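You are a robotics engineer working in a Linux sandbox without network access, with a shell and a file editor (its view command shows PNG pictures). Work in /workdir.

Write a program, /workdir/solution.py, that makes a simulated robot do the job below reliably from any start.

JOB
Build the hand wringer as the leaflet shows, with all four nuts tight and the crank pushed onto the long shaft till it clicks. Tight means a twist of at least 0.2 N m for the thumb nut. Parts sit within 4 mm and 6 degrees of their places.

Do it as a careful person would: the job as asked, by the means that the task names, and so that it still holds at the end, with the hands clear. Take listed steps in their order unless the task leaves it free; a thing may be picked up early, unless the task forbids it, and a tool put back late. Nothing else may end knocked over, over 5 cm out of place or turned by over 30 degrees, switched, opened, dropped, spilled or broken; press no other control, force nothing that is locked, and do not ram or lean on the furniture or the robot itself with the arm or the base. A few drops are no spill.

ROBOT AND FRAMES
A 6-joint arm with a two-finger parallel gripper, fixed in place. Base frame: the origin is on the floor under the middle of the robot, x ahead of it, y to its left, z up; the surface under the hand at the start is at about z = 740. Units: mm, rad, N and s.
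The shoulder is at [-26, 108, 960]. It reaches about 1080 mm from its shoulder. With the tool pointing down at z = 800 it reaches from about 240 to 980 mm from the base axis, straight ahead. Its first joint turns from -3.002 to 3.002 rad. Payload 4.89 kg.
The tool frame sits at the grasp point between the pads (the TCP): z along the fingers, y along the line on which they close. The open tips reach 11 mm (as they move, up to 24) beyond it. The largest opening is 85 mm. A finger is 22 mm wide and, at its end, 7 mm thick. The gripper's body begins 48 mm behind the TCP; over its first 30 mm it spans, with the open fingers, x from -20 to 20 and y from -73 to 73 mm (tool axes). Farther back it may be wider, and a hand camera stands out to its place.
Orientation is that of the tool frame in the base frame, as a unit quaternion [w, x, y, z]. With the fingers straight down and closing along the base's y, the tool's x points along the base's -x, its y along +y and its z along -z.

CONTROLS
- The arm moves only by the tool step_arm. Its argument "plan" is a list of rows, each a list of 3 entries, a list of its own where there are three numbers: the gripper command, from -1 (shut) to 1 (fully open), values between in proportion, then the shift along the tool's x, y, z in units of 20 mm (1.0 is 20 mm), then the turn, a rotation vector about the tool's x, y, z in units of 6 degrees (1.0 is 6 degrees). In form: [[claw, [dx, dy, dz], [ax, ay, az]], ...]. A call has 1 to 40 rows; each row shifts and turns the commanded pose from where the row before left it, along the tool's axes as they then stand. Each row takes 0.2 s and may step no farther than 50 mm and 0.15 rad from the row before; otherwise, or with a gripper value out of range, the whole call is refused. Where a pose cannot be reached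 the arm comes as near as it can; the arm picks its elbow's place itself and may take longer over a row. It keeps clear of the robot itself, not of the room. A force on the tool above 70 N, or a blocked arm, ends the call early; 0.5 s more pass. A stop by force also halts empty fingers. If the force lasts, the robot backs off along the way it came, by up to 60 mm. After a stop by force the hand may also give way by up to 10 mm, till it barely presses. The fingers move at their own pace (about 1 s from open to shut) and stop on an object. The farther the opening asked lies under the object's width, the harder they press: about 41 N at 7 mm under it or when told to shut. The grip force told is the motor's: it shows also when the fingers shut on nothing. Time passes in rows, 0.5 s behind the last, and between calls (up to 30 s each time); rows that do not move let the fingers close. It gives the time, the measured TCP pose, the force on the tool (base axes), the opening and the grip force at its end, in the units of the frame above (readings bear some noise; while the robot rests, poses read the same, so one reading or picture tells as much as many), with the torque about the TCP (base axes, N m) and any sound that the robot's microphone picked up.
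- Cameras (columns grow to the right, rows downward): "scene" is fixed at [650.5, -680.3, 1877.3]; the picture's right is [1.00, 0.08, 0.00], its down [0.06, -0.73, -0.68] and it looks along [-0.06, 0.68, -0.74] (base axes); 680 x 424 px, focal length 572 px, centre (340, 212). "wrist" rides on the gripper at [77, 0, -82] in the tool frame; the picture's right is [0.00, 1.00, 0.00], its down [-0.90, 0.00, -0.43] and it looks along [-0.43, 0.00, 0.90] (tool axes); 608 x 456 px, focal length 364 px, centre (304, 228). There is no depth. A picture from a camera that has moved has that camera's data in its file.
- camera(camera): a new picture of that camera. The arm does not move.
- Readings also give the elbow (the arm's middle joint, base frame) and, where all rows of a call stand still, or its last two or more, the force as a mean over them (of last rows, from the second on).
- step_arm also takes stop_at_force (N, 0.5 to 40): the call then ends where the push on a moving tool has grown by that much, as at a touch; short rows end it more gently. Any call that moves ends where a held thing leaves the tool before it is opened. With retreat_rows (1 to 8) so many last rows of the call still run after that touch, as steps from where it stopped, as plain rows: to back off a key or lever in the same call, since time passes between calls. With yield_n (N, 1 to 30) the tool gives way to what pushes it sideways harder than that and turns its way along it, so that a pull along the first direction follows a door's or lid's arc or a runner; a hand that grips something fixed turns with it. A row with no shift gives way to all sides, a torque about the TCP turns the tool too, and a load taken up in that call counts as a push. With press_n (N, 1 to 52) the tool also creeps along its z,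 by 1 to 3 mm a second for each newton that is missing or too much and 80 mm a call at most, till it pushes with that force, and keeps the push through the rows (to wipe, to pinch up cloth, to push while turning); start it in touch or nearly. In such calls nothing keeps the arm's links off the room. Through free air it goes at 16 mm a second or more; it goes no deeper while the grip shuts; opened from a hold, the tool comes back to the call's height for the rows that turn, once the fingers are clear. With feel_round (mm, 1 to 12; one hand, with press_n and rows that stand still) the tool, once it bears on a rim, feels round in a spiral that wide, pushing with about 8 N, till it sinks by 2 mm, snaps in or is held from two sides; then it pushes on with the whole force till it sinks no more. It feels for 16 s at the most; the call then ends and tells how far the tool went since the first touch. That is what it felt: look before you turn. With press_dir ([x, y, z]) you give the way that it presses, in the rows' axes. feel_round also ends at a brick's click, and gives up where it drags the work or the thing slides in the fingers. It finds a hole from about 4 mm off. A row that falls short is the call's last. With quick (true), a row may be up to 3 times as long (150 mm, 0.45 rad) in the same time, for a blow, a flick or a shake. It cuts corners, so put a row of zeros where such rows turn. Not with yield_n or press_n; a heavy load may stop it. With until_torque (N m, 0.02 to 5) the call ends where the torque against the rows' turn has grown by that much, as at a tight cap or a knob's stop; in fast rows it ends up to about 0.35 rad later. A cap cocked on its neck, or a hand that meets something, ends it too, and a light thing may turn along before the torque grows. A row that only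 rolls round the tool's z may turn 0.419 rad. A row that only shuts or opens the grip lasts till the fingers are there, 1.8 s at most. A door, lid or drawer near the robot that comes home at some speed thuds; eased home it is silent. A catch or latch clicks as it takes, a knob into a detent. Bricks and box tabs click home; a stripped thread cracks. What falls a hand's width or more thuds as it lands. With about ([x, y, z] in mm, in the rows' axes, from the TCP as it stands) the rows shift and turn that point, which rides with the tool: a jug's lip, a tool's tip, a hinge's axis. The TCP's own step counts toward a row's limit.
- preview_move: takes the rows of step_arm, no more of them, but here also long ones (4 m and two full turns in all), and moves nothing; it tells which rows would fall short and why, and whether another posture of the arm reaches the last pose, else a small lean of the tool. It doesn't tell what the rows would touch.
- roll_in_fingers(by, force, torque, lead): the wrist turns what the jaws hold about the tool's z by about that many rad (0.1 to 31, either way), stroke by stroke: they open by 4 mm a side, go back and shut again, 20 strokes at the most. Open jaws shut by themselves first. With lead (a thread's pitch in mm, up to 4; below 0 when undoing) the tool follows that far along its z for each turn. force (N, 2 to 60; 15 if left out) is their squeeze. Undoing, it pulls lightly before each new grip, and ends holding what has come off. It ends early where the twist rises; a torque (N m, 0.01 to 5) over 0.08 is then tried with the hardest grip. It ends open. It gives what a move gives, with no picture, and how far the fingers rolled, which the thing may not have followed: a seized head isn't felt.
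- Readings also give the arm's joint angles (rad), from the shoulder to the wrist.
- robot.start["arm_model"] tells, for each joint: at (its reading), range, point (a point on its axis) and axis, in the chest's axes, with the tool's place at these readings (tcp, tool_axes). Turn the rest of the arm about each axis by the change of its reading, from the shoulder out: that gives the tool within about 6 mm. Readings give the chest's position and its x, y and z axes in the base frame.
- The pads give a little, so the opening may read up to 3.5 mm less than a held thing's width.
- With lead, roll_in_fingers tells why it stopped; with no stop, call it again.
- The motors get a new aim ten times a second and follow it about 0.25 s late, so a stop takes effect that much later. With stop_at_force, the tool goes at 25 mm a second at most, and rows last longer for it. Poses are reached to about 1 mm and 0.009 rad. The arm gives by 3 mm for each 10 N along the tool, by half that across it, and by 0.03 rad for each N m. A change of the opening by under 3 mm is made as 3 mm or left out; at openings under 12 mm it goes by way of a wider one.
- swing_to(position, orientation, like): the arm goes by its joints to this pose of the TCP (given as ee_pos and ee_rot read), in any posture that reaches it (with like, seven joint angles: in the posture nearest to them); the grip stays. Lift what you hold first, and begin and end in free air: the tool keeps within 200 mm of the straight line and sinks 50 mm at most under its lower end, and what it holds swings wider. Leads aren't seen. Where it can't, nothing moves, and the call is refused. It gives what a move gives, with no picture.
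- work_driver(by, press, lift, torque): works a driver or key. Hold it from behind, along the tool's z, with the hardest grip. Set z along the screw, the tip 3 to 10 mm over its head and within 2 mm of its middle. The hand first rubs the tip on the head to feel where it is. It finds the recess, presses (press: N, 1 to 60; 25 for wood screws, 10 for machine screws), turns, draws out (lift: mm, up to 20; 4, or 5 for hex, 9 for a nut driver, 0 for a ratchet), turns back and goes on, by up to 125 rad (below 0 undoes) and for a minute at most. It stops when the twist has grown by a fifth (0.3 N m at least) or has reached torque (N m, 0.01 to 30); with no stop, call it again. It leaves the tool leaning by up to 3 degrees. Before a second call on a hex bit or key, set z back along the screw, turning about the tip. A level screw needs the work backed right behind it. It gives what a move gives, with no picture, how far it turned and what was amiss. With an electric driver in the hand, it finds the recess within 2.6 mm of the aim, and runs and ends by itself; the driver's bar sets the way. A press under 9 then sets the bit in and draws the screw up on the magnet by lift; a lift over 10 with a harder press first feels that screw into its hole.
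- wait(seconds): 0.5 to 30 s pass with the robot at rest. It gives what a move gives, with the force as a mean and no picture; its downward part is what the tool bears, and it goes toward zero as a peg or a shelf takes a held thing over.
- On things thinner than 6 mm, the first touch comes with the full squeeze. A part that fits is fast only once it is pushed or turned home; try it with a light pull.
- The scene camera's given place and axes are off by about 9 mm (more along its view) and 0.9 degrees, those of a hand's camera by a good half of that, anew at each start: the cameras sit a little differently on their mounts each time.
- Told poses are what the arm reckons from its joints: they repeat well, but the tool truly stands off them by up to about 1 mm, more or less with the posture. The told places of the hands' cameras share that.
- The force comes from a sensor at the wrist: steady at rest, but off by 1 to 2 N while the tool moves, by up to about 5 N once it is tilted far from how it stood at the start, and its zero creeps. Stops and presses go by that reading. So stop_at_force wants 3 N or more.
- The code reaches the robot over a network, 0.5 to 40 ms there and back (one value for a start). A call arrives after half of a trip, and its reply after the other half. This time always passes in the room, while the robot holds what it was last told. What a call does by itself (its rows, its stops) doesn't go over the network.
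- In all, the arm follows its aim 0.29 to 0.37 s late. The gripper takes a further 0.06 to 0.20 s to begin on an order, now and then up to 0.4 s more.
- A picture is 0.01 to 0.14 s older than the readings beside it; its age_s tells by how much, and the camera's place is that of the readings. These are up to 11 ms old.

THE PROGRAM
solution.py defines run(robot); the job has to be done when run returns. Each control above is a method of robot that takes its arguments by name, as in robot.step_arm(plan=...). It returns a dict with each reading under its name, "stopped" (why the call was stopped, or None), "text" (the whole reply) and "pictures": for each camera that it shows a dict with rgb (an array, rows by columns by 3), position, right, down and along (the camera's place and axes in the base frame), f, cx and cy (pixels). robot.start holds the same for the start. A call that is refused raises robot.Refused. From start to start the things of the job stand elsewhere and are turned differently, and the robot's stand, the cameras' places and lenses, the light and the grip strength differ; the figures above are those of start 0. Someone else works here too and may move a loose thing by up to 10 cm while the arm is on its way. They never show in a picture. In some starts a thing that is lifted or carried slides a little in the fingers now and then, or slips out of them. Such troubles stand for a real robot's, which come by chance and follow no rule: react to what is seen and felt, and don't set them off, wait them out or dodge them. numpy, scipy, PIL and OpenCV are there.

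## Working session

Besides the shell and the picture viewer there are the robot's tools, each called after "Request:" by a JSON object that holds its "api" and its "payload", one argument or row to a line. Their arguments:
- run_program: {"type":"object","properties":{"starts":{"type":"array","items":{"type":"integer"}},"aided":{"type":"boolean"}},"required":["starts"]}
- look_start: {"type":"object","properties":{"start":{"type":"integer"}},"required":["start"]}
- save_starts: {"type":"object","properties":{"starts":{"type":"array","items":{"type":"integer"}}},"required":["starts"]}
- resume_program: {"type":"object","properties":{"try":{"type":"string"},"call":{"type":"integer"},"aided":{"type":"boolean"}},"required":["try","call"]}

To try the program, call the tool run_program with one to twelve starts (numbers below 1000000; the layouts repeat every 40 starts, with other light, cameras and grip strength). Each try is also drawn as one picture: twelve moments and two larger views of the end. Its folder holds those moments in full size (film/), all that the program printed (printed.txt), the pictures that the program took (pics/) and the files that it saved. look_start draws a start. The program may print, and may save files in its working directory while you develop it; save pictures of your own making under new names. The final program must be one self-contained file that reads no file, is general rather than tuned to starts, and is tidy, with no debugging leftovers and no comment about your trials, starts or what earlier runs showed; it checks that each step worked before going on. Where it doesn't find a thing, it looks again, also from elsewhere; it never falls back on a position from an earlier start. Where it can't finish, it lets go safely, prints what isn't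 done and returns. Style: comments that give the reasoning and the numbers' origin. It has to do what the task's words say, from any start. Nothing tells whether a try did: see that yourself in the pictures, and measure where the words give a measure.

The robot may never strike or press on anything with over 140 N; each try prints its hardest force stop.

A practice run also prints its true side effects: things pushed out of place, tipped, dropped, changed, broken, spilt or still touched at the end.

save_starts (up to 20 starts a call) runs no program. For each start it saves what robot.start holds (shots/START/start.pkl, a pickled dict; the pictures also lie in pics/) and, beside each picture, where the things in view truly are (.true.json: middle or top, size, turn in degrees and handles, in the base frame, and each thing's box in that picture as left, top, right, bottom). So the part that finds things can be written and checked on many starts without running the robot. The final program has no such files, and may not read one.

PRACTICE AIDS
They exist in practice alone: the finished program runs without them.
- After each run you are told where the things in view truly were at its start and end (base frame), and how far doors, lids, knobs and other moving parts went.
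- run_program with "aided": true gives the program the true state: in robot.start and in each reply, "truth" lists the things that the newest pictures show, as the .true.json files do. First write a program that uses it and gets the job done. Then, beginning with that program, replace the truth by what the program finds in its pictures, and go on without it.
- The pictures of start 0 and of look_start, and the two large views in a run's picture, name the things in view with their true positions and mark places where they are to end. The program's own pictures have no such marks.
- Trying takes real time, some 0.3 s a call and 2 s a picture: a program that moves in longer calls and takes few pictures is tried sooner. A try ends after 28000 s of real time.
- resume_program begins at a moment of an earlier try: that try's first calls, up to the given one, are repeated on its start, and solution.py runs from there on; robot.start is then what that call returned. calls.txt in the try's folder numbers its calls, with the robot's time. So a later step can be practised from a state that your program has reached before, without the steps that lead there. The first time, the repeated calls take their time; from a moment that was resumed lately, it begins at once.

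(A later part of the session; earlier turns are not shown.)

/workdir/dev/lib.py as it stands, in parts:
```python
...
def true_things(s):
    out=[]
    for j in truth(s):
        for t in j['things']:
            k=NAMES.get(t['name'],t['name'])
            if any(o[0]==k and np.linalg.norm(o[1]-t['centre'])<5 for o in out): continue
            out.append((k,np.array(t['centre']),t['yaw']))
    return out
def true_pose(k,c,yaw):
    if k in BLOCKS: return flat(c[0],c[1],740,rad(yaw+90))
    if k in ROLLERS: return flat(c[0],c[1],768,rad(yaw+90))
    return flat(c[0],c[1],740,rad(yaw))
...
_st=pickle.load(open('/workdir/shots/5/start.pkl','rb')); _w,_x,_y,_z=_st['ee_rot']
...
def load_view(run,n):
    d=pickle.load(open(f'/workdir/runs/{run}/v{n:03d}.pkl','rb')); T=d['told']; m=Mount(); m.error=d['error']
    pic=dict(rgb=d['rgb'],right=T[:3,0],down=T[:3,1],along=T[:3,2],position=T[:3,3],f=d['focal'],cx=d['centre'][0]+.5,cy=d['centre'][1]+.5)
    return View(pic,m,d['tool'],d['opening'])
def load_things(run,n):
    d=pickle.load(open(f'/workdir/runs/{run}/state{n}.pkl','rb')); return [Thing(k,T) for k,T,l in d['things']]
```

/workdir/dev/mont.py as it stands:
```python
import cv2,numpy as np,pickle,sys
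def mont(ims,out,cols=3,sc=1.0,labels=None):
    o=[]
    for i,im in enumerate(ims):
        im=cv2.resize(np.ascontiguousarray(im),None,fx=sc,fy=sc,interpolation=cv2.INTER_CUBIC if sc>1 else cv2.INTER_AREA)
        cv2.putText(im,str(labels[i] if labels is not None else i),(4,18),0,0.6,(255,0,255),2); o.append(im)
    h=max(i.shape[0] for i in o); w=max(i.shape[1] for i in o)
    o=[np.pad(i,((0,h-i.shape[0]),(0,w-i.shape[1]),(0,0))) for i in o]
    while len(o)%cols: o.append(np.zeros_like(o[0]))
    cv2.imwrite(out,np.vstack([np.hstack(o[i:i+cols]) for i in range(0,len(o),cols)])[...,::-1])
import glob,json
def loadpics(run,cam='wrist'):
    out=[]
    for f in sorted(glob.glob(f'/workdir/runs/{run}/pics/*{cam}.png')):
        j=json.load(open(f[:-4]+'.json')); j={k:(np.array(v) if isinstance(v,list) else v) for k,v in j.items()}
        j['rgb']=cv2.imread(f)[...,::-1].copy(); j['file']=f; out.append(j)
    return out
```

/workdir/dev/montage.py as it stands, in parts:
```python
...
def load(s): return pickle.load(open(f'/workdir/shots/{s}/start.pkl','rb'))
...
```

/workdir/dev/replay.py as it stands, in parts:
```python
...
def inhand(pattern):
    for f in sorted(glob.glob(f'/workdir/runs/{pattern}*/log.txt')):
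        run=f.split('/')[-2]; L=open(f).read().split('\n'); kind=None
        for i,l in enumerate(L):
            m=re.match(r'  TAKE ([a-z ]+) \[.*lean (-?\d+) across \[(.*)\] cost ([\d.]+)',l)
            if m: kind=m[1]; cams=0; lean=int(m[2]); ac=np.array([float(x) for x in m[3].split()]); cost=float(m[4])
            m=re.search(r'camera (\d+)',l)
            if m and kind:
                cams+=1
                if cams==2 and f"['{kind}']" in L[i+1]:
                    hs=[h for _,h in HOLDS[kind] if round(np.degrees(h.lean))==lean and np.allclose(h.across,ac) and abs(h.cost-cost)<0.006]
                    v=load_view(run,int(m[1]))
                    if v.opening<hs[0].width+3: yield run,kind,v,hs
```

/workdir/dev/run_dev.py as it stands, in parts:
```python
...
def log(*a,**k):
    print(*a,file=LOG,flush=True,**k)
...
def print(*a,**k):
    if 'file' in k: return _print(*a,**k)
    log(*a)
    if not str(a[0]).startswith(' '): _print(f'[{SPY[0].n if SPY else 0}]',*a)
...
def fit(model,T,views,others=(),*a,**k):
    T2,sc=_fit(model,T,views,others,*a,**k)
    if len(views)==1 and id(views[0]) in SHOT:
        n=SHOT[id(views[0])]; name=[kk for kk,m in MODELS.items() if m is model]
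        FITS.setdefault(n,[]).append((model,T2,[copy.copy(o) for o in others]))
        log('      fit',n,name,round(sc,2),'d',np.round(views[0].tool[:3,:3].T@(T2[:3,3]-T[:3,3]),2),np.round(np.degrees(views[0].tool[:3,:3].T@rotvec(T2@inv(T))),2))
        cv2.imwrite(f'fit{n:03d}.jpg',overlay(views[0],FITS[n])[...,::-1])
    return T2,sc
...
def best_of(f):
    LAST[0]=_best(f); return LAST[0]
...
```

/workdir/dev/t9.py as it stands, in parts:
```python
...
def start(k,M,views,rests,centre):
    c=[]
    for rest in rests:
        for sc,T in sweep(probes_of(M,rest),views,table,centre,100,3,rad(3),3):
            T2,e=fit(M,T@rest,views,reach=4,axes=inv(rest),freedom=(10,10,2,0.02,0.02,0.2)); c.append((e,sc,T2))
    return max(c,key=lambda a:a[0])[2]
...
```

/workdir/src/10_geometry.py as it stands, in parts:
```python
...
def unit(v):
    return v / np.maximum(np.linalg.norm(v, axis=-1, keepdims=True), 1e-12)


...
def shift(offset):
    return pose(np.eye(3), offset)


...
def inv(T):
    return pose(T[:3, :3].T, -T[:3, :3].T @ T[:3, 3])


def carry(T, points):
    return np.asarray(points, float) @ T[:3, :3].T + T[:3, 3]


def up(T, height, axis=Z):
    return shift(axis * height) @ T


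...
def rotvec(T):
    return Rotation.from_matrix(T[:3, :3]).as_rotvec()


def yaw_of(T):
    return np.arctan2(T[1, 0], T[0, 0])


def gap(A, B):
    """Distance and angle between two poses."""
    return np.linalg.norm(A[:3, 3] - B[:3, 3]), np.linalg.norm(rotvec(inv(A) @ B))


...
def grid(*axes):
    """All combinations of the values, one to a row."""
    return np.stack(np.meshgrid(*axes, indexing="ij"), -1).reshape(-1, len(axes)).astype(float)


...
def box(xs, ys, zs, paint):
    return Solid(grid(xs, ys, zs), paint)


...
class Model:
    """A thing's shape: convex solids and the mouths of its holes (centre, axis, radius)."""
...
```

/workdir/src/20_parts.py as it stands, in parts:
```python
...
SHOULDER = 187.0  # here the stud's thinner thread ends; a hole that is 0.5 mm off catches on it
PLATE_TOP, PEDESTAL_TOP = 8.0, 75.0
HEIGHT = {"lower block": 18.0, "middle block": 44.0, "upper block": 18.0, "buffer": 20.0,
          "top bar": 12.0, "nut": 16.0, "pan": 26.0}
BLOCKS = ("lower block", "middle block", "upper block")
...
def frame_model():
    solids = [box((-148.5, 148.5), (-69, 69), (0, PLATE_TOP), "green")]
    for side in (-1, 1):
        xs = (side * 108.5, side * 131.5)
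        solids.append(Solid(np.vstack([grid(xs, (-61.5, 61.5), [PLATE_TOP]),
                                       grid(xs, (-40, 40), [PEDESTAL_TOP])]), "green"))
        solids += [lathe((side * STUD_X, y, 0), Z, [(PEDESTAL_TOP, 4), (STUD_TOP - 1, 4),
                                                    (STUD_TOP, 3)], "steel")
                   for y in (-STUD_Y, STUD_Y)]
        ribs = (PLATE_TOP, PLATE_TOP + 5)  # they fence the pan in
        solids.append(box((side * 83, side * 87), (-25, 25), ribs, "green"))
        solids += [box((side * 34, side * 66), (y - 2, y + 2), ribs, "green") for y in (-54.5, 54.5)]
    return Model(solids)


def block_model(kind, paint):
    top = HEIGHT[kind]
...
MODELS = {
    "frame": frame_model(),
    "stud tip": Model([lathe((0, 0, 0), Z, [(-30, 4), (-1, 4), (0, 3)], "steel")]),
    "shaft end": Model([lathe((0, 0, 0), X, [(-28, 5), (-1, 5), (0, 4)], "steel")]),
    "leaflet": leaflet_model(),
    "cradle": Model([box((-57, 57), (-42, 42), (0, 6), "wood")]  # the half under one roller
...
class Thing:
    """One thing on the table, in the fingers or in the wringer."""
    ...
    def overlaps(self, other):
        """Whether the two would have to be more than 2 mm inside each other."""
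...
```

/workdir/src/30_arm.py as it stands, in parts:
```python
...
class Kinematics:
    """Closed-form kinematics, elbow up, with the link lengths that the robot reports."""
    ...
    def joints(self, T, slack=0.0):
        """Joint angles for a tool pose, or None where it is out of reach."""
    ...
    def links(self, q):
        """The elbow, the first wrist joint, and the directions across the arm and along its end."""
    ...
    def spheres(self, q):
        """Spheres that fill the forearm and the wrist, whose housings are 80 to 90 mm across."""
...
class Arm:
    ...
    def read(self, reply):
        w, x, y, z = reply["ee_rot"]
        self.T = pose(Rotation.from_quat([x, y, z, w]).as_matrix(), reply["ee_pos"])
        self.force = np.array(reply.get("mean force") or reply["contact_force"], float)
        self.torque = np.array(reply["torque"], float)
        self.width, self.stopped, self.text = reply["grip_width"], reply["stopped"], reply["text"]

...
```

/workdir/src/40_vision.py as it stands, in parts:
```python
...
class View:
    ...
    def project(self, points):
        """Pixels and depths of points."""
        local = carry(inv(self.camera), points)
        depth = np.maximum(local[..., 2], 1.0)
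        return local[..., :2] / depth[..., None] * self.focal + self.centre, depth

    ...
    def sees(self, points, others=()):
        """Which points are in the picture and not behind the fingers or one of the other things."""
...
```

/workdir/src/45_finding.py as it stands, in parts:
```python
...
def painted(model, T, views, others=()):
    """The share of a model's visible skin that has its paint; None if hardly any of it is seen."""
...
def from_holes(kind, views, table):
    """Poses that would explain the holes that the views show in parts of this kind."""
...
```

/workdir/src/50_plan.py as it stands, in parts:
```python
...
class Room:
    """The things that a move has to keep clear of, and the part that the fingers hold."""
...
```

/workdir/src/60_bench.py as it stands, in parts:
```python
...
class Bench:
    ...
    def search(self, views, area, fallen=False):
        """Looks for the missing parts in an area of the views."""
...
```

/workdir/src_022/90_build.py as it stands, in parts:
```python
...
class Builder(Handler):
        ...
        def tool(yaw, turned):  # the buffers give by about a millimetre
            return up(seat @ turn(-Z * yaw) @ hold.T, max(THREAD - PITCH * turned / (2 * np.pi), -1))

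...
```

View /workdir/view/a.png

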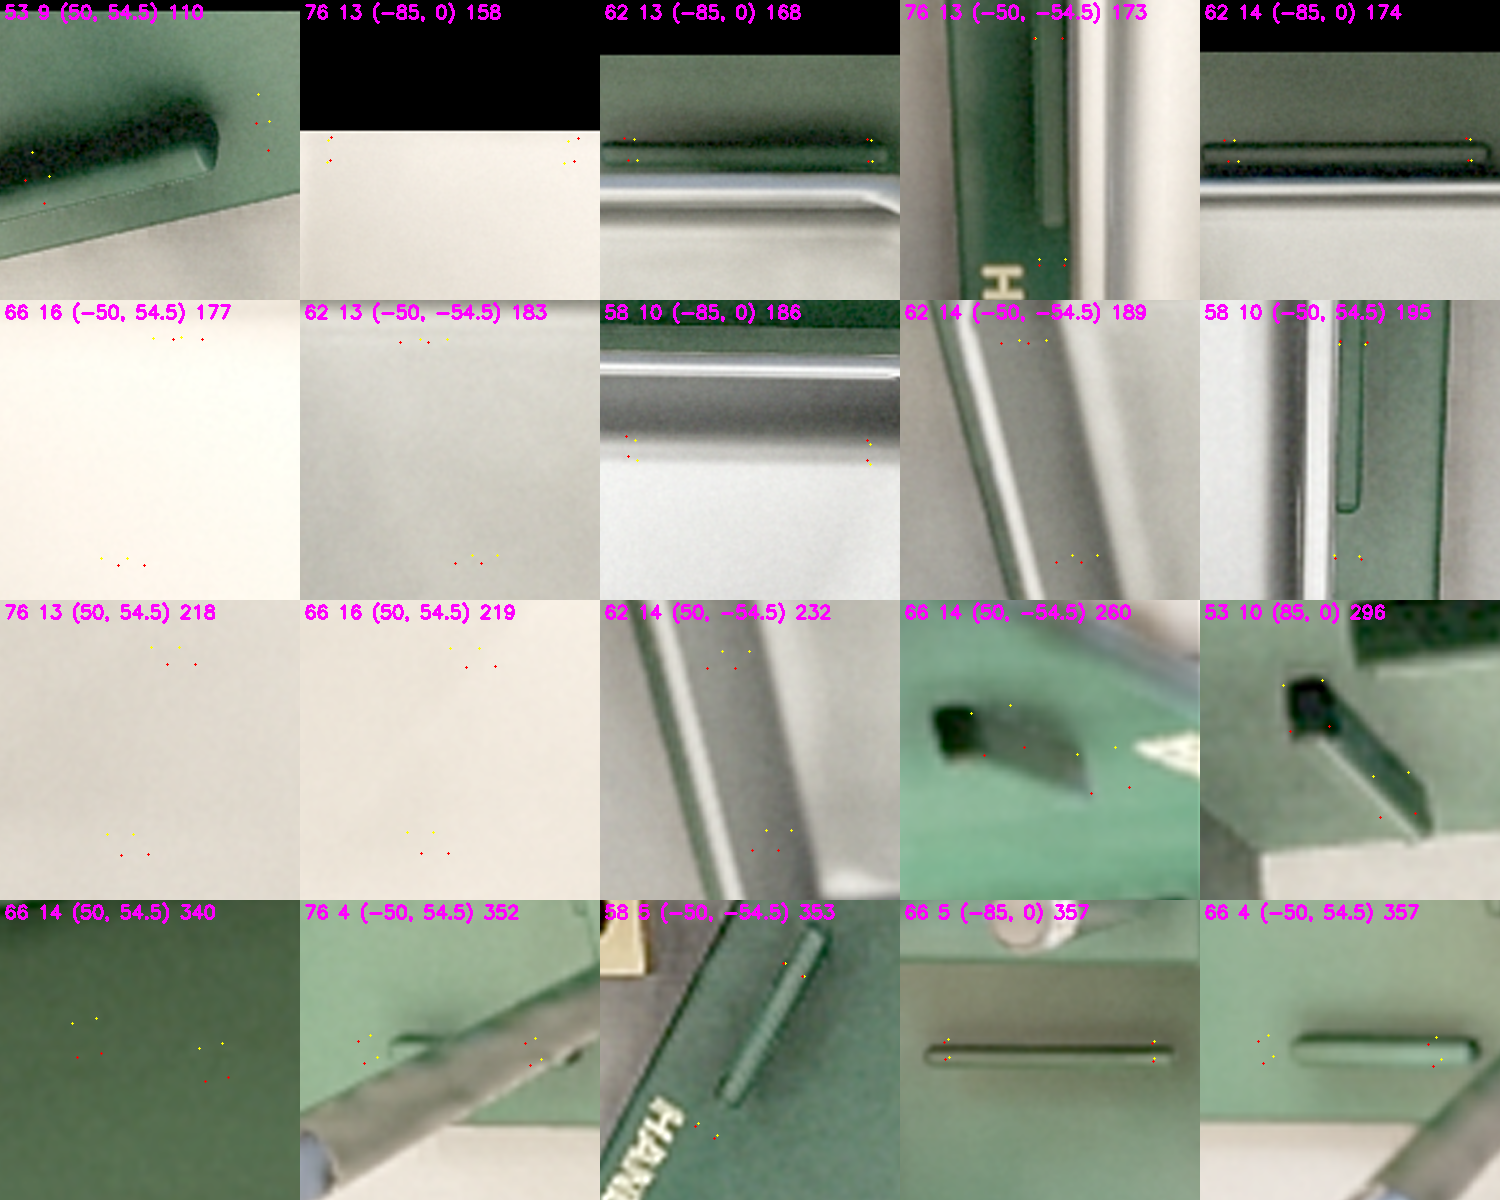

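```bash
cd /workdir && export OMP_NUM_THREADS=1 OPENBLAS_NUM_THREADS=1 && cat > dev/t31.py <<'E'
from lib import *
for run in ('023_start58','023_start76','023_start66','023_start53','023_start62','023_start57','023_start70'):
    th=load_things(run,0)
    F=[t for t in th if t.kind=='frame'][0]
    err=pickle.load(open(f'/workdir/runs/{run}/state0.pkl','rb'))['error']
    vs=[load_view(run,n) for n in range(1,9)]
    for v in vs: v.mount.error=err
    line=''
    for c,hs in [((s*85,0),(2,30)) for s in (-1,1)]+[((s*57,y),(17,2)) for s in (-1,1) for y in (-54.5,54.5)]:
        best=[]
        for h in (4,5,6,7,8):
          for w in (1.5,2,2.5):
            hh=[w if a==2 else a for a in hs]
            m=Model([box((-hh[0],hh[0]),(-hh[1],hh[1]),(0,h),'green')])
            T,s=fit(m,F.T@shift((*c,8)),vs,[F] if 0 else [],1.5,(3,3,0,0,0,0))
            best.append((s,h,w,(inv(F.T)@T)[:2,3]))
        s,h,w,p=max(best,key=lambda b:b[0]); line+=f' | {s:.2f} h{h} w{w} {p[0]:.1f},{p[1]:.1f}'
    print(run[-2:],line)
E
python dev/t31.py
```

```text
58  | 0.73 h6 w1.5 -83.8,0.2 | 0.71 h5 w1.5 84.9,0.1 | 0.84 h6 w1.5 -56.8,-53.9 | 0.83 h7 w1.5 -57.2,54.1 | 0.83 h6 w1.5 57.4,-53.8 | 0.76 h7 w2 58.2,54.3
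76  | 0.55 h8 w1.5 -83.7,-0.2 | 0.73 h4 w2.5 86.0,0.8 | 0.82 h6 w1.5 -56.9,-53.8 | 0.77 h4 w1.5 -57.8,53.1 | 0.81 h7 w1.5 57.5,-53.8 | 0.71 h4 w1.5 57.8,53.6
66  | 0.61 h6 w1.5 -83.3,-0.0 | 0.71 h4 w1.5 83.5,-0.2 | 0.80 h5 w1.5 -56.7,-53.5 | 0.78 h7 w2 -57.0,53.7 | 0.79 h6 w1.5 57.0,-53.8 | 0.72 h4 w1.5 58.3,53.0
53  | 0.63 h4 w1.5 -84.6,0.3 | 0.68 h4 w1.5 86.2,0.9 | 0.80 h7 w2 -57.3,-54.2 | 0.75 h4 w1.5 -57.6,53.1 | 0.83 h6 w1.5 57.5,-53.8 | 0.74 h6 w1.5 58.2,54.4
62  | 0.55 h8 w1.5 -83.2,-0.6 | 0.71 h7 w2 83.6,0.2 | 0.78 h4 w1.5 -57.9,-55.7 | 0.68 h4 w1.5 -58.0,53.2 | 0.76 h4 w1.5 57.1,-53.2 | 0.78 h4 w1.5 57.6,52.8
57  | 0.63 h7 w2 -83.2,0.4 | 0.67 h7 w2 84.6,0.0 | 0.81 h4 w1.5 -57.2,-55.7 | 0.78 h4 w1.5 -57.6,52.8 | 0.80 h4 w1.5 57.5,-55.0 | 0.73 h4 w1.5 57.6,53.0
70  | 0.55 h8 w1.5 -83.6,0.4 | 0.65 h4 w1.5 82.9,-0.1 | 0.79 h5 w1.5 -57.0,-53.3 | 0.73 h4 w1.5 -57.5,52.8 | 0.79 h6 w1.5 57.4,-53.5 | 0.75 h4 w1.5 57.4,52.8
```

```bash
cd /workdir && export OMP_NUM_THREADS=1 OPENBLAS_NUM_THREADS=1 && python - <<'E'
import re
s=open('src/20_parts.py').read()
old=s[s.index("        ribs = (PLATE_TOP, PLATE_TOP + 5)"):s.index("    return Model(solids)\n\n\ndef block_model")]
new='''        ribs = (PLATE_TOP, PLATE_TOP + RIB_HEIGHT)
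        solids.append(box((side * 82, side * 85.5), (-30, 30), ribs, "green"))
        solids += [box((side * 40, side * 74.5), (s * 52, s * 55.5), ribs, "green") for s in (-1, 1)]
'''
s=s.replace(old,new).replace("PLATE_TOP, PEDESTAL_TOP = 8.0, 75.0\n","PLATE_TOP, PEDESTAL_TOP = 8.0, 75.0\nRIB_HEIGHT = 6.0  # ribs on the frame's plate fence the pan in, with 2 mm to spare on each side\n")
open('src/20_parts.py','w').write(s)
E
cat > dev/t32.py <<'E'
from lib import *
import re
for run in ('023_start58','023_start76','023_start45','023_start56','023_start61','023_start57','023_start70','023_start62','023_start69','023_start77'):
    th=load_things(run,0)
    F=[t for t in th if t.kind=='frame'][0]
    L=open(f'/workdir/runs/{run}/log.txt').read()
    L=L[:L.index('STATE state1.pkl')] if 'STATE state1.pkl' in L else L
    ns=[int(n) for n in re.findall(r'camera (\d+)',L)]
    print(run,'yaw',round(np.degrees(yaw_of(F.T))), 'wiggles',L.count('WIGGLE'))
    for n in ns[-4:]:
        v=load_view(run,n)
        tl=inv(F.T)@v.tool
        if v.opening<6 or np.hypot(*tl[:2,3])>200: continue
        pan=Thing('pan',F.T@shift((0,0,8)))
        Tf,sf=fit(F.model,F.T,[v],[pan],2.0,(2,2,0,0,0,0.01))
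        Tp,sp=best_of(fit(pan.model,up(pan.T,h),[v],[],2.0,(3,3,4,0.04,0.04,0.03)) for h in (0,3,6))
        f=lambda T:(np.round(T[:3,3],1),np.round(np.degrees(rotvec(T)),1))
        print('  ',n,'tool',np.round(tl[:3,3]),'frame',*f(inv(F.T)@Tf),round(sf,2),'pan rel',*f(inv(Tf@shift((0,0,8)))@Tp),round(sp,2))
E
python dev/t32.py
```

```text
023_start58 yaw -45 wiggles 3
   12 tool [ 13. -11. 203.] frame [0.3 0.6 0. ] [0.  0.  0.2] 0.82 pan rel [2.4 0.8 0.8] [ 0.2  0.4 -0.1] 0.82
   13 tool [-13. -10. 203.] frame [-0.1 -0.3  0. ] [0.  0.  0.1] 0.84 pan rel [2.6 0.8 2.7] [-0.6 -0.4 -0.1] 0.83
   15 tool [  5.  49. 124.] frame [-0.2  0.1  0. ] [ 0.   0.  -0.2] 0.83 pan rel [-0.1  0.1  0.7] [ 0.4 -0.4 -0.2] 0.82
023_start76 yaw -45 wiggles 9
   22 tool [  0. -48. 120.] frame [-0.4 -0.4  0. ] [0.  0.  0.1] 0.84 pan rel [0.7 1.  1.1] [ 0.3 -0.   0.3] 0.79
023_start45 yaw -90 wiggles 5
   12 tool [  4. -48. 121.] frame [ 0.4 -0.3  0. ] [0.  0.  0.1] 0.83 pan rel [-1.6  1.4  0.8] [ 0.1 -0.2  0.2] 0.82
023_start56 yaw -45 wiggles 1
   13 tool [ 19. -48. 126.] frame [ 2.1 -0.   0. ] [ 0.  0. -0.] 0.67 pan rel [3.2 0.5 1.2] [-0.2 -2.4 -0.5] 0.8
   14 tool [ 12. -11. 204.] frame [-0.1 -0.5  0. ] [ 0.  0. -0.] 0.76 pan rel [3.5 1.  5.5] [ 1.4 -2.1 -0.3] 0.78
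023_start61 yaw -45 wiggles 1
   17 tool [ 46.  24. 322.] frame [0.3 0.1 0. ] [ 0.  0. -0.] 0.84 pan rel [ 5.9 -0.  11.6] [-1.  -0.7  0.2] 0.44
   20 tool [ 17. -49. 119.] frame [-0.  -0.8  0. ] [0.  0.  0.1] 0.82 pan rel [-1.3 -0.2  1.9] [-1.9  0.2 -0.1] 0.83
023_start57 yaw -45 wiggles 0
   11 tool [ -2.  48. 119.] frame [-1.3  0.2  0. ] [ 0.  0. -0.] 0.79 pan rel [ 1.4 -1.3  2.2] [-2.4 -0.  -0.8] 0.8
023_start70 yaw -45 wiggles 0
   16 tool [ -2. -48. 122.] frame [3. 0. 0.] [0.  0.  0.2] 0.76 pan rel [-3.1  0.9  1. ] [ 0.   0.3 -0.1] 0.79
023_start62 yaw -45 wiggles 0
   14 tool [  0.  48. 122.] frame [-1.   0.3  0. ] [ 0.   0.  -0.2] 0.83 pan rel [ 1.5 -0.6  1. ] [-0.1  0.1  0.1] 0.81
023_start69 yaw -45 wiggles 0
   21 tool [ -1.  49. 121.] frame [-1.   0.7  0. ] [ 0.   0.  -0.2] 0.82 pan rel [ 0.4 -1.3  0.6] [-0.2 -0.2  0.3] 0.8
023_start77 yaw -45 wiggles 0
   13 tool [  1. -48. 121.] frame [-0.8 -0.7  0. ] [0.  0.  0.1] 0.79 pan rel [2.  0.2 0.4] [ 0.4 -0.1  0.3] 0.79
```

```bash
cd /workdir && f(){ grep -B$3 -m$4 "$2" runs/023_start$1/log.txt | sed -e "s/{'stop_at_force': \([0-9]*\)}/s\1/" -e 's/stopped in row/STOP/' | cut -c1-170; echo ======; }; f 69 "did not get hold" 10 2; f 56 "did not get hold" 11 1; f 57 "did not get hold" 10 1; f 70 "did not get hold" 10 1
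```

```text
#16 camera 8
STATE state0.pkl after call 16
===== drip pan
  TAKE upper block [ 70. 117.   0.] lean -24 across [1. 0. 0.] cost 0.87
#17 t48 step 29  [829.  550.8 833.6] F [ 0.1 -0.2  0.3] M [0.01 0.01 0.  ] w 85.2 0.0  err [ 0.1  0.  -0. ] [-0.   0.2  0.2]
#18 camera 9
      fit 9 ['upper block'] 0.8 d [-0.32  0.57  0.14] [-0.01 -0.   -0.01]
#19 t50 step 6  [847.4 552.3 792.6] F [ 0.2 -0.2  0.3] M [ 0.    0.02 -0.01] w 85.2 0.1  err [-0.1  0.1  0. ] [-0.1  0.2  0.1]
#20 t52 step 10 s8 [843.4 549.3 787.7] F [ 0.4 -0.3 -0.6] M [ 0.03  0.   -0.02] w 85.2 0.1 the forearm leant on something, up to 84 N | hardest press of base, trunk or ar
#21 t54 step 6  [829.3 551.7 833.6] F [ 0.  -0.4  0.3] M [ 0.04 -0.02  0.  ] w 85.2 0.0 hardest press of base, trunk or arm so far: 83 N | stops so far: 1 err [ 0.   0.1 
Trying again, since the fingers did not get hold of the upper block.
--
#26 t66 step 15  [826.2 453.8 950.3] F [ 0.2 -0.   0.2] M [0.   0.03 0.  ] w 85.2 0.1 hardest press of base, trunk or arm so far: 83 N | stops so far: 1 err [-0.3  0.  -0
#27 camera 12
looked for ['upper block'] pics 10 12 found [('upper block', [71.0, 117.0, 0.0], 0)] missing []
  TAKE upper block [ 71. 117.   0.] lean 24 across [1. 0. 0.] cost 0.87
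#28 t75 step 25  [829.8 550.9 833.8] F [ 0.5 -0.   0.4] M [-0.03  0.09  0.  ] w 85.2 0.0 hardest press of base, trunk or arm so far: 83 N | stops so far: 1 err [ 0.2 -0.1
#29 camera 13
      fit 13 ['upper block'] 0.84 d [ 0.43 -0.83  0.19] [ 0.01 -0.   -0.03]
#30 t77 step 6  [848.7 552.4 792.2] F [0.2 0.  0.4] M [-0.01  0.01 -0.04] w 85.2 0.1 hardest press of base, trunk or arm so far: 83 N | stops so far: 1 err [ 0.4 -0.1 -0.
#31 t79 step 10 s8 [843.4 549.8 789.1] F [ 0.8  0.  -0.5] M [-0.01  0.05 -0.03] w 85.2 0.0 the forearm leant on something, up to 84 N | hardest press of base, trunk or ar
#32 t81 step 6  [830.  551.9 833.4] F [ 0.1 -0.2 -0.1] M [-0.01  0.01 -0.03] w 85.2 0.1 hardest press of base, trunk or arm so far: 84 N | stops so far: 2 err [ 0.  0. -0
Trying again, since the fingers did not get hold of the upper block.
======
======
  TAKE buffer [-170. -264.    0.] lean 0 across [0. 1. 0.] cost 0.0
#239 t780 step 15  [284.8 453.1 842.3] F [-0.3 -0.6  0.8] M [0.09 0.   0.01] w 38.4 0.1  err [ 0.3  0.2 -0.2] [ 0.  -0.3  0. ]
#240 camera 44
      fit 44 ['buffer'] 0.84 d [ 0.06  0.09 -0.  ] [0.   0.   0.21]
#241 t783 step 5  [284.9 453.3 797.8] F [ 0.3 -0.   0.4] M [ 0.03  0.04 -0.01] w 38.4 0.0  err [0.5 0.4 0. ] [ 0.  -0.3  0.2]
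#242 t785 step 10 s8 [284.5 452.9 768. ] F [-0.2 -0.9  0.6] M [ 0.13 -0.02  0.01] w 38.4 0.1  err [0.2 0.2 0.1] [ 0.  -0.3  0.2]
#243 t787 step 1  [284.6 452.9 768. ] F [-0.2 -0.9  0.7] M [ 0.15 -0.02  0.  ] w 13.2 0.1  err [0.3 0.2 0. ] [-0.2  0.2  0.2]
#244 t788 step 3  [284.6 452.9 768. ] F [-0.2 -0.8  0.8] M [ 0.13 -0.01  0.  ] w 13.2 0.2  err [0.2 0.2 0. ] [-0.2  0.2  0.2]
#245 t790 step 1  [284.6 452.9 768. ] F [-0.2 -0.9  0.8] M [ 0.13 -0.03  0.01] w 38.4 0.1  err [0.2 0.2 0. ] [-0.2  0.2  0.2]
#246 t792 step 8  [284.6 452.8 842.6] F [-0.4 -0.8  0.6] M [ 0.11 -0.06 -0.01] w 38.4 0.1  err [ 0.3  0.1 -0.3] [0.  0.  0.2]
Trying again, since the fingers did not get hold of the buffer.
======
#19 t46 step 6  [963.3 286.9 841.7] F [-0.4 -0.6 -0.2] M [ 0.03 -0.04  0.02] w 23.2 0.0  err [ 0.2  0.  -0.5] [0.  0.1 0.1]
#20 camera 10
      fit 10 ['crank'] 0.8 d [ 0.23 -0.23  0.11] [-0.05  0.02  0.15]
      fit 10 ['pan'] 0.66 d [-0.33  0.12 -0.13] [ 0.01 -0.   -0.03]
#21 t48 step 5  [975.4 277.9 800. ] F [-0.6 -0.3 -0.4] M [-0.02 -0.1   0.04] w 23.2 0.1  err [0.5 0.1 0. ] [-0.   0.1  0. ]
#22 t50 step 10 s8 [983.1 271.6 771.7] F [-0.7 -0.2 -0.1] M [-0.04 -0.04  0.01] w 23.2 0.1  err [ 0.3 -0.   0. ] [0.  0.1 0. ]
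#23 t52 step 1  [983.1 271.6 771.7] F [-0.7 -0.2 -0.1] M [-0.01 -0.08  0.04] w 0.0 23.1  err [ 0.3 -0.   0. ] [0.  0.1 0. ]
#24 t53 step 3  [983.1 271.6 771.7] F [-0.7 -0.2 -0.1] M [ 0.   -0.05  0.03] w 0.0 23.3  err [ 0.2 -0.   0. ] [0.  0.1 0. ]
#25 t54 step 1  [983.1 271.6 771.7] F [-0.7 -0.2 -0.1] M [-0.03 -0.05  0.02] w 22.8 0.1  err [ 0.2 -0.   0. ] [0.  0.1 0. ]
#26 t56 step 8  [963.2 286.8 842.3] F [-0.8 -0.4 -0.6] M [ 0.02 -0.09  0.01] w 22.8 0.0  err [ 0.4 -0.2 -0. ] [-0.   0.1  0. ]
Trying again, since the fingers did not get hold of the pan.
======
```

```bash
cd /workdir && export OMP_NUM_THREADS=1 OPENBLAS_NUM_THREADS=1 && grep -h "leant" runs/*/log.txt | cut -c1-700; grep -l "hardest press" runs/*/log.txt; grep -B9 "did not get hold" runs/023_start56/log.txt runs/023_start61/log.txt| cut -c1-220; cat > dev/t33.py <<'E'
from lib import *
run='023_start69'
d=pickle.load(open(f'/workdir/runs/{run}/state0.pkl','rb'))
K=Kinematics.__new__(Kinematics); K.__dict__.update(d['K']); print({k:np.round(v,1) for k,v in d['K'].items() if k!='limits'})
th=load_things(run,0); F=[t for t in th if t.kind=='frame'][0]
print('frame',F.T[:3,3],np.degrees(yaw_of(F.T)))
v=load_view(run,9)
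room=Room(K,th,d['table'])
for dd in (0,45,55,65,75):
    T=v.tool@shift(Z*dd); q=K.joints(T); e,w,ac,ln=K.links(q)
    S=K.spheres(q); dist=room.tree.query(S[:,:3]); 
    print(dd,T[:3,3],'q',q,'elbow',e,'wrist',w,'min',dist[0].argmin(),dist[0].min()-47, 'at',carry(inv(F.T),room.tree.data[dist[1][dist[0].argmin()]]))
    for tip in carry(F.T,grid((-120,120),(-26,26),[208])):
        u=unit(w-e); r=tip-e; print('     tip along',round(r@u),'across',round(r@ac),'below',round(r@np.cross(u,ac)), 'len',round(np.linalg.norm(w-e)))
print(_st['arm_model'] if 0 else '')
st=pickle.load(open('/workdir/shots/5/start.pkl','rb')); print(st['arm_model'], st['elbow'], st['chest position'])
E
python dev/t33.py
```

```text
#20 t52 step 10 {'stop_at_force': 8} [843.4 549.3 787.7] F [ 0.4 -0.3 -0.6] M [ 0.03  0.   -0.02] w 85.2 0.1 the forearm leant on something, up to 84 N | hardest press of base, trunk or arm so far: 83 N | stops so far: 1 | stopped in row 6: the arm was blocked (forearm on something outside); the commanded pose is now the measured one err [0. 0. 0.] [0. 0. 0.]
#31 t79 step 10 {'stop_at_force': 8} [843.4 549.8 789.1] F [ 0.8  0.  -0.5] M [-0.01  0.05 -0.03] w 85.2 0.0 the forearm leant on something, up to 84 N | hardest press of base, trunk or arm so far: 84 N | stops so far: 2 | stopped in row 6: the arm was blocked (forearm on something outside); the commanded pose is now the measured one err [0. 0. 0.] [0. 0. 0.]
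runs/023_start69/log.txt
{'base': array([ 59.9,   0. , 959.9]), 'upper': np.float64(425.0), 'fore': np.float64(392.1), 'side_near': np.float64(7.0), 'side': np.float64(134.0), 'wrist': np.float64(100.0), 'tool': np.float64(242.1)}
frame [730.87 519.15 739.66] -44.95423608591872
0 [829.  550.8 833.6] q [0.53 1.15 0.72 2.24 1.76 0.45] elbow [ 391.22  201.34 1134.08] wrist [ 714.9   390.15 1018.79] min 14 61.0867360276947 at [118.96 -29.86 207.  ]
     tip along 435 across 213 below -61 len 392
     tip along 483 across 226 below -46 len 392
     tip along 494 across -19 below -43 len 392
     tip along 542 across -6 below -28 len 392
45 [847.14 551.54 792.42] q [0.52 1.25 0.63 2.25 1.76 0.44] elbow [ 406.56  205.74 1094.61] wrist [731.57 391.09 977.45] min 13 26.213535105448273 at [118.   -29.46 207.  ]
     tip along 407 across 220 below -27 len 392
     tip along 455 across 234 below -12 len 392
     tip along 467 across -11 below -8 len 392
     tip along 515 across 3 below 7 len 392
55 [851.17 551.71 783.27] q [0.52 1.27 0.6  2.25 1.76 0.44] elbow [ 409.73  206.55 1084.85] wrist [735.28 391.3  968.27] min 13 19.503275002674755 at [118.   -29.46 207.  ]
     tip along 400 across 222 below -19 len 392
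     tip along 448 across 236 below -4 len 392
     tip along 461 across -9 below 0 len 392
     tip along 509 across 5 below 15 len 392
65 [855.2  551.87 774.12] q [0.51 1.3  0.57 2.24 1.76 0.44] elbow [ 412.77  207.29 1074.64] wrist [738.99 391.51 959.08] min 13 13.669833282651808 at [118.96 -29.86 207.  ]
     tip along 394 across 224 below -11 len 392
     tip along 442 across 238 below 3 len 392
     tip along 456 across -7 below 8 len 392
     tip along 503 across 7 below 22 len 392
75 [859.23 552.04 764.97] q [0.51 1.32 0.54 2.24 1.75 0.43] elbow [ 415.69  207.95 1063.92] wrist [742.7  391.72 949.9 ] min 13 8.972245614498178 at [118.96 -29.86 207.  ]
     tip along 388 across 225 below -4 len 392
     tip along 435 across 239 below 11 len 392
     tip along 450 across -6 below 15 len 392
     tip along 498 across 8 below 30 len 392

{'at': [-0.42656, -0.02077, 0.0, 1.61373, 1.59314, 1.57167, -0.42603], 'range': [[-2.96706, 2.96706], [-1.65806, 1.95477], [0.0, 0.0], [0.03491, 2.86234], [-1.15192, 4.76475], [-2.96706, 2.96706], [-3.05433, 3.05433]], 'point': [[60.0, 0.0, 0.0], [117.1, 125.6, 0.0], [117.1, 125.6, 0.0], [54.9, 10.0, 424.9], [411.7, -152.1, 416.2], [464.2, -36.5, 416.2], [555.2, -78.0, 316.2]], 'axis': [[0.0, 0.0, 1.0], [0.4137, 0.9104, 0.0], [0.0, 0.0, 0.0], [0.4137, 0.9104, 0.0], [-0.4137, -0.9104, 0.0], [-0.9104, 0.4137, -0.0001], [-0.0003, -0.0009, -1.0]], 'slides': [False, False, False, False, False, False, False], 'tcp': [555.2, -78.1, 174.2], 'tool_axes': [[-1.0, 0.0005, 0.0003], [0.0005, 1.0, -0.0009], [-0.0003, -0.0009, -1.0]]} [54.8, 9.8, 1385.1] [-0.1, 0.1, 960.0]
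```

View /workdir/runs/023_start57/film/03_353s.png

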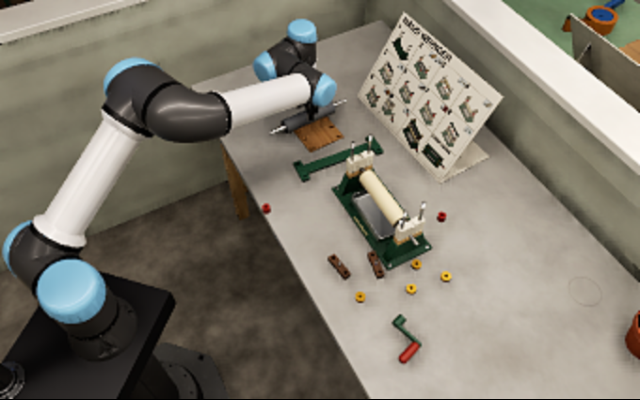

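```bash
cd /workdir && export OMP_NUM_THREADS=1 OPENBLAS_NUM_THREADS=1 && cat > dev/t34.py <<'E'
from lib import *
import re,os
rows=[]
for path in sorted(glob.glob('/workdir/runs/02[23]*')):
    run=os.path.basename(path); L=open(path+'/log.txt').read().split('\n'); st=None; take=False
    for l in L:
        m=re.search(r'STATE state(\d+).pkl',l)
        if m:
            d=pickle.load(open(f'{path}/state{m[1]}.pkl','rb')); K=Kinematics.__new__(Kinematics); K.__dict__.update(d['K'])
            th=[t for t in load_things(run,m[1])]; room=Room(K,th,d['table'])
        if 'TAKE' in l: take=l
        m=re.search(r'camera (\d+)',l)
        if m and take:
            v=pickle.load(open(f'{path}/v{int(m[1]):03d}.pkl','rb')); T=v['tool']@shift(Z*75); q=K.joints(T,0.2)
            S=K.spheres(q); dist=room.tree.query(S[:,:3])[0]
            rows.append((dist[:12].min(),dist[12:15].min(),dist[15:20].min(),dist[20:].min(),run,take)); take=False
for k in range(4):
    print(k,[(round(r[k]),r[4][-2:]) for r in sorted(rows,key=lambda r:r[k])[:8]])
E
python dev/t34.py; cat dev/dry.py
```

```text
0 [(77, '45'), (88, '57'), (110, 't2'), (113, 't1'), (115, '69'), (115, '69'), (116, '62'), (118, 't1')]
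1 [(55, '69'), (56, '69'), (62, '62'), (71, '53'), (71, '69'), (74, 't1'), (77, 't1'), (80, '56')]
2 [(53, '62'), (56, '69'), (56, '53'), (57, '69'), (60, '57'), (60, '76'), (63, 't7'), (63, '57')]
3 [(50, '76'), (50, '62'), (56, '62'), (56, '53'), (57, '57'), (58, '61'), (66, 't7'), (70, 't2')]
"""Planner dry run: ideal robot, no pictures.  usage: dry.py state0.pkl ..."""
from lib import *
import os,traceback
class Fake:
    class Refused(Exception): pass
def blank(d):
    b=Builder.__new__(Builder); a=Arm.__new__(Arm); a.robot=b.robot=Fake(); a.kinematics=Kinematics.__new__(Kinematics); a.kinematics.__dict__.update(d['K'])
    a.T=a.aim=d['aim']; a.opening=a.width=85; a.grasp=None; a.heard='snap'; a.stopped=None; a.torque=np.zeros(3); b.arm=a; a.rows=0; a.bad=[]
    b.table=d['table']; b.lens=d['lens']; b.floor=None; b.held=b.in_hand=b.lost_at=None; b.failed=[]; b.things=[]
    for k,T,l in d['things']:
        t=Thing(k,T); t.loose=l; b.things.append(t)
    b.frame=[t for t in b.things if t.kind=='frame'][0]; b.off_table=cKDTree(d['off'] if 'off' in d else carry(b.frame.T,grid(np.arange(-700,700,15),[-285,-300,-330],[0]))); b.places=leaflet_order(); b.notes=[]; return b
def follow(self,poses,**k):
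    for A,B in zip([self.aim]+poses,poses):
        d,ang=gap(A,B); st=inv(A)@B; roll=d<1e-6 and np.linalg.norm(rotvec(st)[:2])<1e-8
        if d>50 or ang>(0.419 if roll else 0.15): self.bad.append(f'row {d:.0f} {ang:.2f}')
        if self.kinematics.joints(B,0.09) is None: self.bad.append('reach')
    self.rows+=len(poses)+3; self.T=self.aim=poses[-1]; self.heard='snap'; self.width=self.opening if self.opening>self.hw else self.hw
    self.stopped='torque' if k.get('until_torque') and self.opening==0 else None
    return True
Arm.follow=follow; Arm.hw=0
def picture(self):
    if self.held: self.held.T=self.arm.T@self.in_hand
Bench.picture=picture; Bench.review=lambda s,v:None; Handler.measure=lambda s,v:None
import lib; lib.fit=lambda m,T,*a,**k:(T,0.9)
_take=Handler.take
def take(self,thing,T,hold):
    self.arm.hw=hold.width
    if hold.cost>0.45: self.notes.append(f'{thing.kind}:{np.degrees(hold.lean):.0f}°')
    return _take(self,thing,T,hold)
Handler.take=take
_sd=Handler.set_down
def set_down(self,spot):
    self.notes.append(f'MOVE {self.held.kind}'); _sd(self,spot)
Handler.set_down=set_down
_sf=Builder.stroke_for
def stroke_for(self,place):
    r=_sf(self,place); self.arm.hw=24; n=f'span{np.degrees(r[0]):.0f}/{np.degrees(r[2].lean):.0f}'
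    if r[2].lean or r[0]<rad(200): self.notes+=[n]*(n not in self.notes)
    return r
Builder.stroke_for=stroke_for
Builder.survey=lambda s:None
def tighten(self,nuts):
    for _ in range(2): [self.screw(p,2.5,True) for p in nuts]
    self.tight=True
Builder.tighten=tighten
def dry(d,name,prepare=None):
    b=blank(d); t=time.process_time()
    if prepare: prepare(b)
    Builder.persist=lambda s,f,*a:f(*a)
    try: b.build(); b.withdraw(); r='ok'
    except Trouble as e: r='FAIL '+str(e)
    print(name,r,b.notes,set(b.arm.bad) or '','rows',b.arm.rows,'cpu',round(time.process_time()-t),flush=True); return b
if __name__=='__main__':
    for f in sys.argv[1:]: dry(pickle.load(open(f,'rb')),f.split('/')[-2] if 'state' in f else f)
```

```bash
cd /workdir && f(){ grep -B$3 -m$4 "$2" runs/023_start$1/log.txt | sed -e "s/{'stop_at_force': \([0-9]*\)}/s\1/" -e 's/stopped in row/STOP/' | cut -c1-170; echo ======; }; f 62 "did not get hold" 11 1; grep -n -E "=====|TAKE|check|set down|looked|Trying" runs/023_start61/log.txt; sed -n '/===== left middle block/,$p' runs/023_start61/log.txt | grep -v "^#" | head -40 | cut -c1-150
```

```text
      fit 52 ['buffer'] 0.79 d [ 2.02  0.26 -1.23] [-0.81 -0.82  0.12]
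   check right buffer [-1.6 -1.2  1.2] [ 1.2 -0.  -0.1] 0.79 views 1
STATE state11.pkl after call 286
===== top bar
  TAKE top bar [-214.  -50.    0.] lean 0 across [0. 1. 0.] cost 0.0
#287 t873 step 20  [491.8 502.6 839.1] F [ 0.1 -0.4  0.5] M [ 0.08 -0.05  0.  ] w 46.4 0.1  err [-0.3 -0.1 -0.9] [-0.1 -0.1 -0.3]
#288 camera 53
      fit 53 ['top bar'] 0.81 d [ 0.06  0.04 -0.  ] [-0.    0.    0.03]
#289 t875 step 5  [492.  502.8 795.1] F [ 0.5 -0.1  0.8] M [0.04 0.1  0.02] w 46.4 0.1  err [-0.  -0.1 -0.5] [-0.1 -0.2 -0.3]
#290 t878 step 10 s8 [491.6 502.6 773.3] F [ 0.4 -0.6  1.6] M [0.02 0.05 0.01] w 46.4 0.0 STOP 9: F err [-0.4 -0.3 -0. ] [-0.1 -0.1 -0.3]
#291 t880 step 7  [491.7 502.9 840.6] F [ 0.  -0.6  0.3] M [ 0.08 -0.03 -0.03] w 46.4 0.0  err [-0.2 -0.  -0.1] [-0.1 -0.2 -0.3]
Trying again, since the fingers did not get hold of the top bar.
======
36:===== drip pan
37:  TAKE pan [367.  97.   0.] lean -24 across [0. 1. 0.] cost 0.92
62:   check drip pan [-0.7  0.3  0.3] [0.1 0.1 0. ] 0.83 views 1
64:===== left lower block
65:  TAKE lower block [-123. -217.    0.] lean 0 across [0. 1. 0.] cost 0.0
96:   check left lower block [-0.1 -0.5  0.3] [-0.1  0.2  0.1] 0.84 views 1
98:===== right lower block
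99:  TAKE lower block [173.  14.   0.] lean 0 across [1. 0. 0.] cost 0.2
110:set down lower block [ 225. -100.]
121:  TAKE lower block [ 225. -100.    0.] lean 0 across [0. 1. 0.] cost 0.0
151:   check right lower block [ 0.2  1.2 -0.2] [-0.1 -0.2 -0.6] 0.84 views 1
153:===== drive roller
154:  TAKE drive roller [-321.  -84.   28.] lean 0 across [-0. -1. -0.] cost 0.0
178:   check drive roller [0.9 0.8 0.1] [ 0.  -0.1  0.1] 0.8 views 1
180:===== left middle block
181:  TAKE middle block [ -36. -219.    0.] lean 0 across [-0. -1. -0.] cost 0.0
209:   check left middle block [ 0.3 -0.2  0.8] [ 0.1  0.  -0.4] 0.84 views 1
211:===== right middle block
246:looked for ['middle block'] pics 35 51 found [] missing ['middle block']
247:Trying again, since the middle block is not found.
248:===== right middle block
283:looked for ['middle block'] pics 52 68 found [] missing ['middle block']
284:Trying again, since the middle block is not found.
285:===== right middle block
===== left middle block
  TAKE middle block [ -36. -219.    0.] lean 0 across [-0. -1. -0.] cost 0.0
      fit 32 ['middle block'] 0.85 d [-0.14  0.06  0.  ] [ 0. -0.  0.]
      fit 32 ['upper block'] 0.84 d [-0.46  0.15  0.  ] [-0.    0.   -0.21]
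      fit 33 ['middle block'] 0.8 d [-0.68 -1.04 -0.18] [-0.08 -0.18  0.07]
      fit 33 ['middle block'] 0.8 d [-0.72 -1.02 -0.15] [-0.12 -0.2   0.06]
   MEASURE middle block [-0.7 -1.  -0.2] [-0.1 -0.2  0.1] 0.84
      fit 33 ['stud tip'] 0.73 d [-0.53  0.3   0.  ] [0. 0. 0.]
      fit 34 ['middle block'] 0.84 d [-0.05 -0.37 -0.83] [-0.08 -0.06  0.38]
   check left middle block [ 0.3 -0.2  0.8] [ 0.1  0.  -0.4] 0.84 views 1
STATE state5.pkl after call 148
===== right middle block
looked for ['middle block'] pics 35 51 found [] missing ['middle block']
Trying again, since the middle block is not found.
===== right middle block
looked for ['middle block'] pics 52 68 found [] missing ['middle block']
Trying again, since the middle block is not found.
===== right middle block
```

```bash
cd /workdir && export OMP_NUM_THREADS=1 OPENBLAS_NUM_THREADS=1 && cat > dev/t35.py <<'E'
from lib import *
run='023_start61'
d=pickle.load(open(f'/workdir/runs/{run}/state0.pkl','rb')); th=load_things(run,0); F=[t for t in th if t.kind=='frame'][0]
for k,c,y in true_things(21):
    if k=='middle block': print('true',k,c,y,carry(inv(F.T),c)); P=c
for t in th:
    if t.kind=='middle block': print('seen',t.T[:3,3])
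tr=[(c,y) for k,c,y in true_things(21) if k=='middle block' and min(np.linalg.norm((t.T[:3,3]-c)[:2]) for t in th if t.kind=='middle block')>10][0]
T=true_pose('middle block',*tr); ims=[];lab=[];vs=[]
for n in range(1,18):
    v=load_view(run,n); v.mount.error=d['error']; vs.append(v)
    px,dd=v.project(tr[0][None])
    if v.sees(tr[0][None]).all():
        M=np.array([[3,0,190-3*px[0,0]],[0,3,190-3*px[0,1]]]); ims.append(cv2.warpAffine(v.rgb,M,(380,380),flags=cv2.INTER_CUBIC)); lab.append(f'{n} {dd[0]:.0f}')
mont(ims,'/workdir/view/a.png',4,labels=lab)
m=MODELS['middle block']; tall=[t for t in th if not t.loose]
T2,s=fit(m,T,vs,tall,2.0); print(s,gap(T,T2),painted(m,T2,vs,tall)); x=Thing('middle block',T2)
print([o.kind for o in th if x.overlaps(o)]); print([gap(P,T2) for P in from_holes('middle block',vs,d['table'])])
E
python dev/t35.py
```

```text
true middle block [517. 284. 762.] -21.0 [ -35.88 -218.01   22.97]
true middle block [682. 310. 762.] -139.0 [ 62.32 -82.89  22.97]
seen [516.77 282.93 739.03]
0.8018738163199421 (np.float64(0.6400836613814509), np.float64(0.00027067345867797676)) 0.17072359
[]
[(np.float64(167.69256051767684), np.float64(1.083500694798769)), (np.float64(0.9853410316399505), np.float64(0.001088474842076777))]
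```

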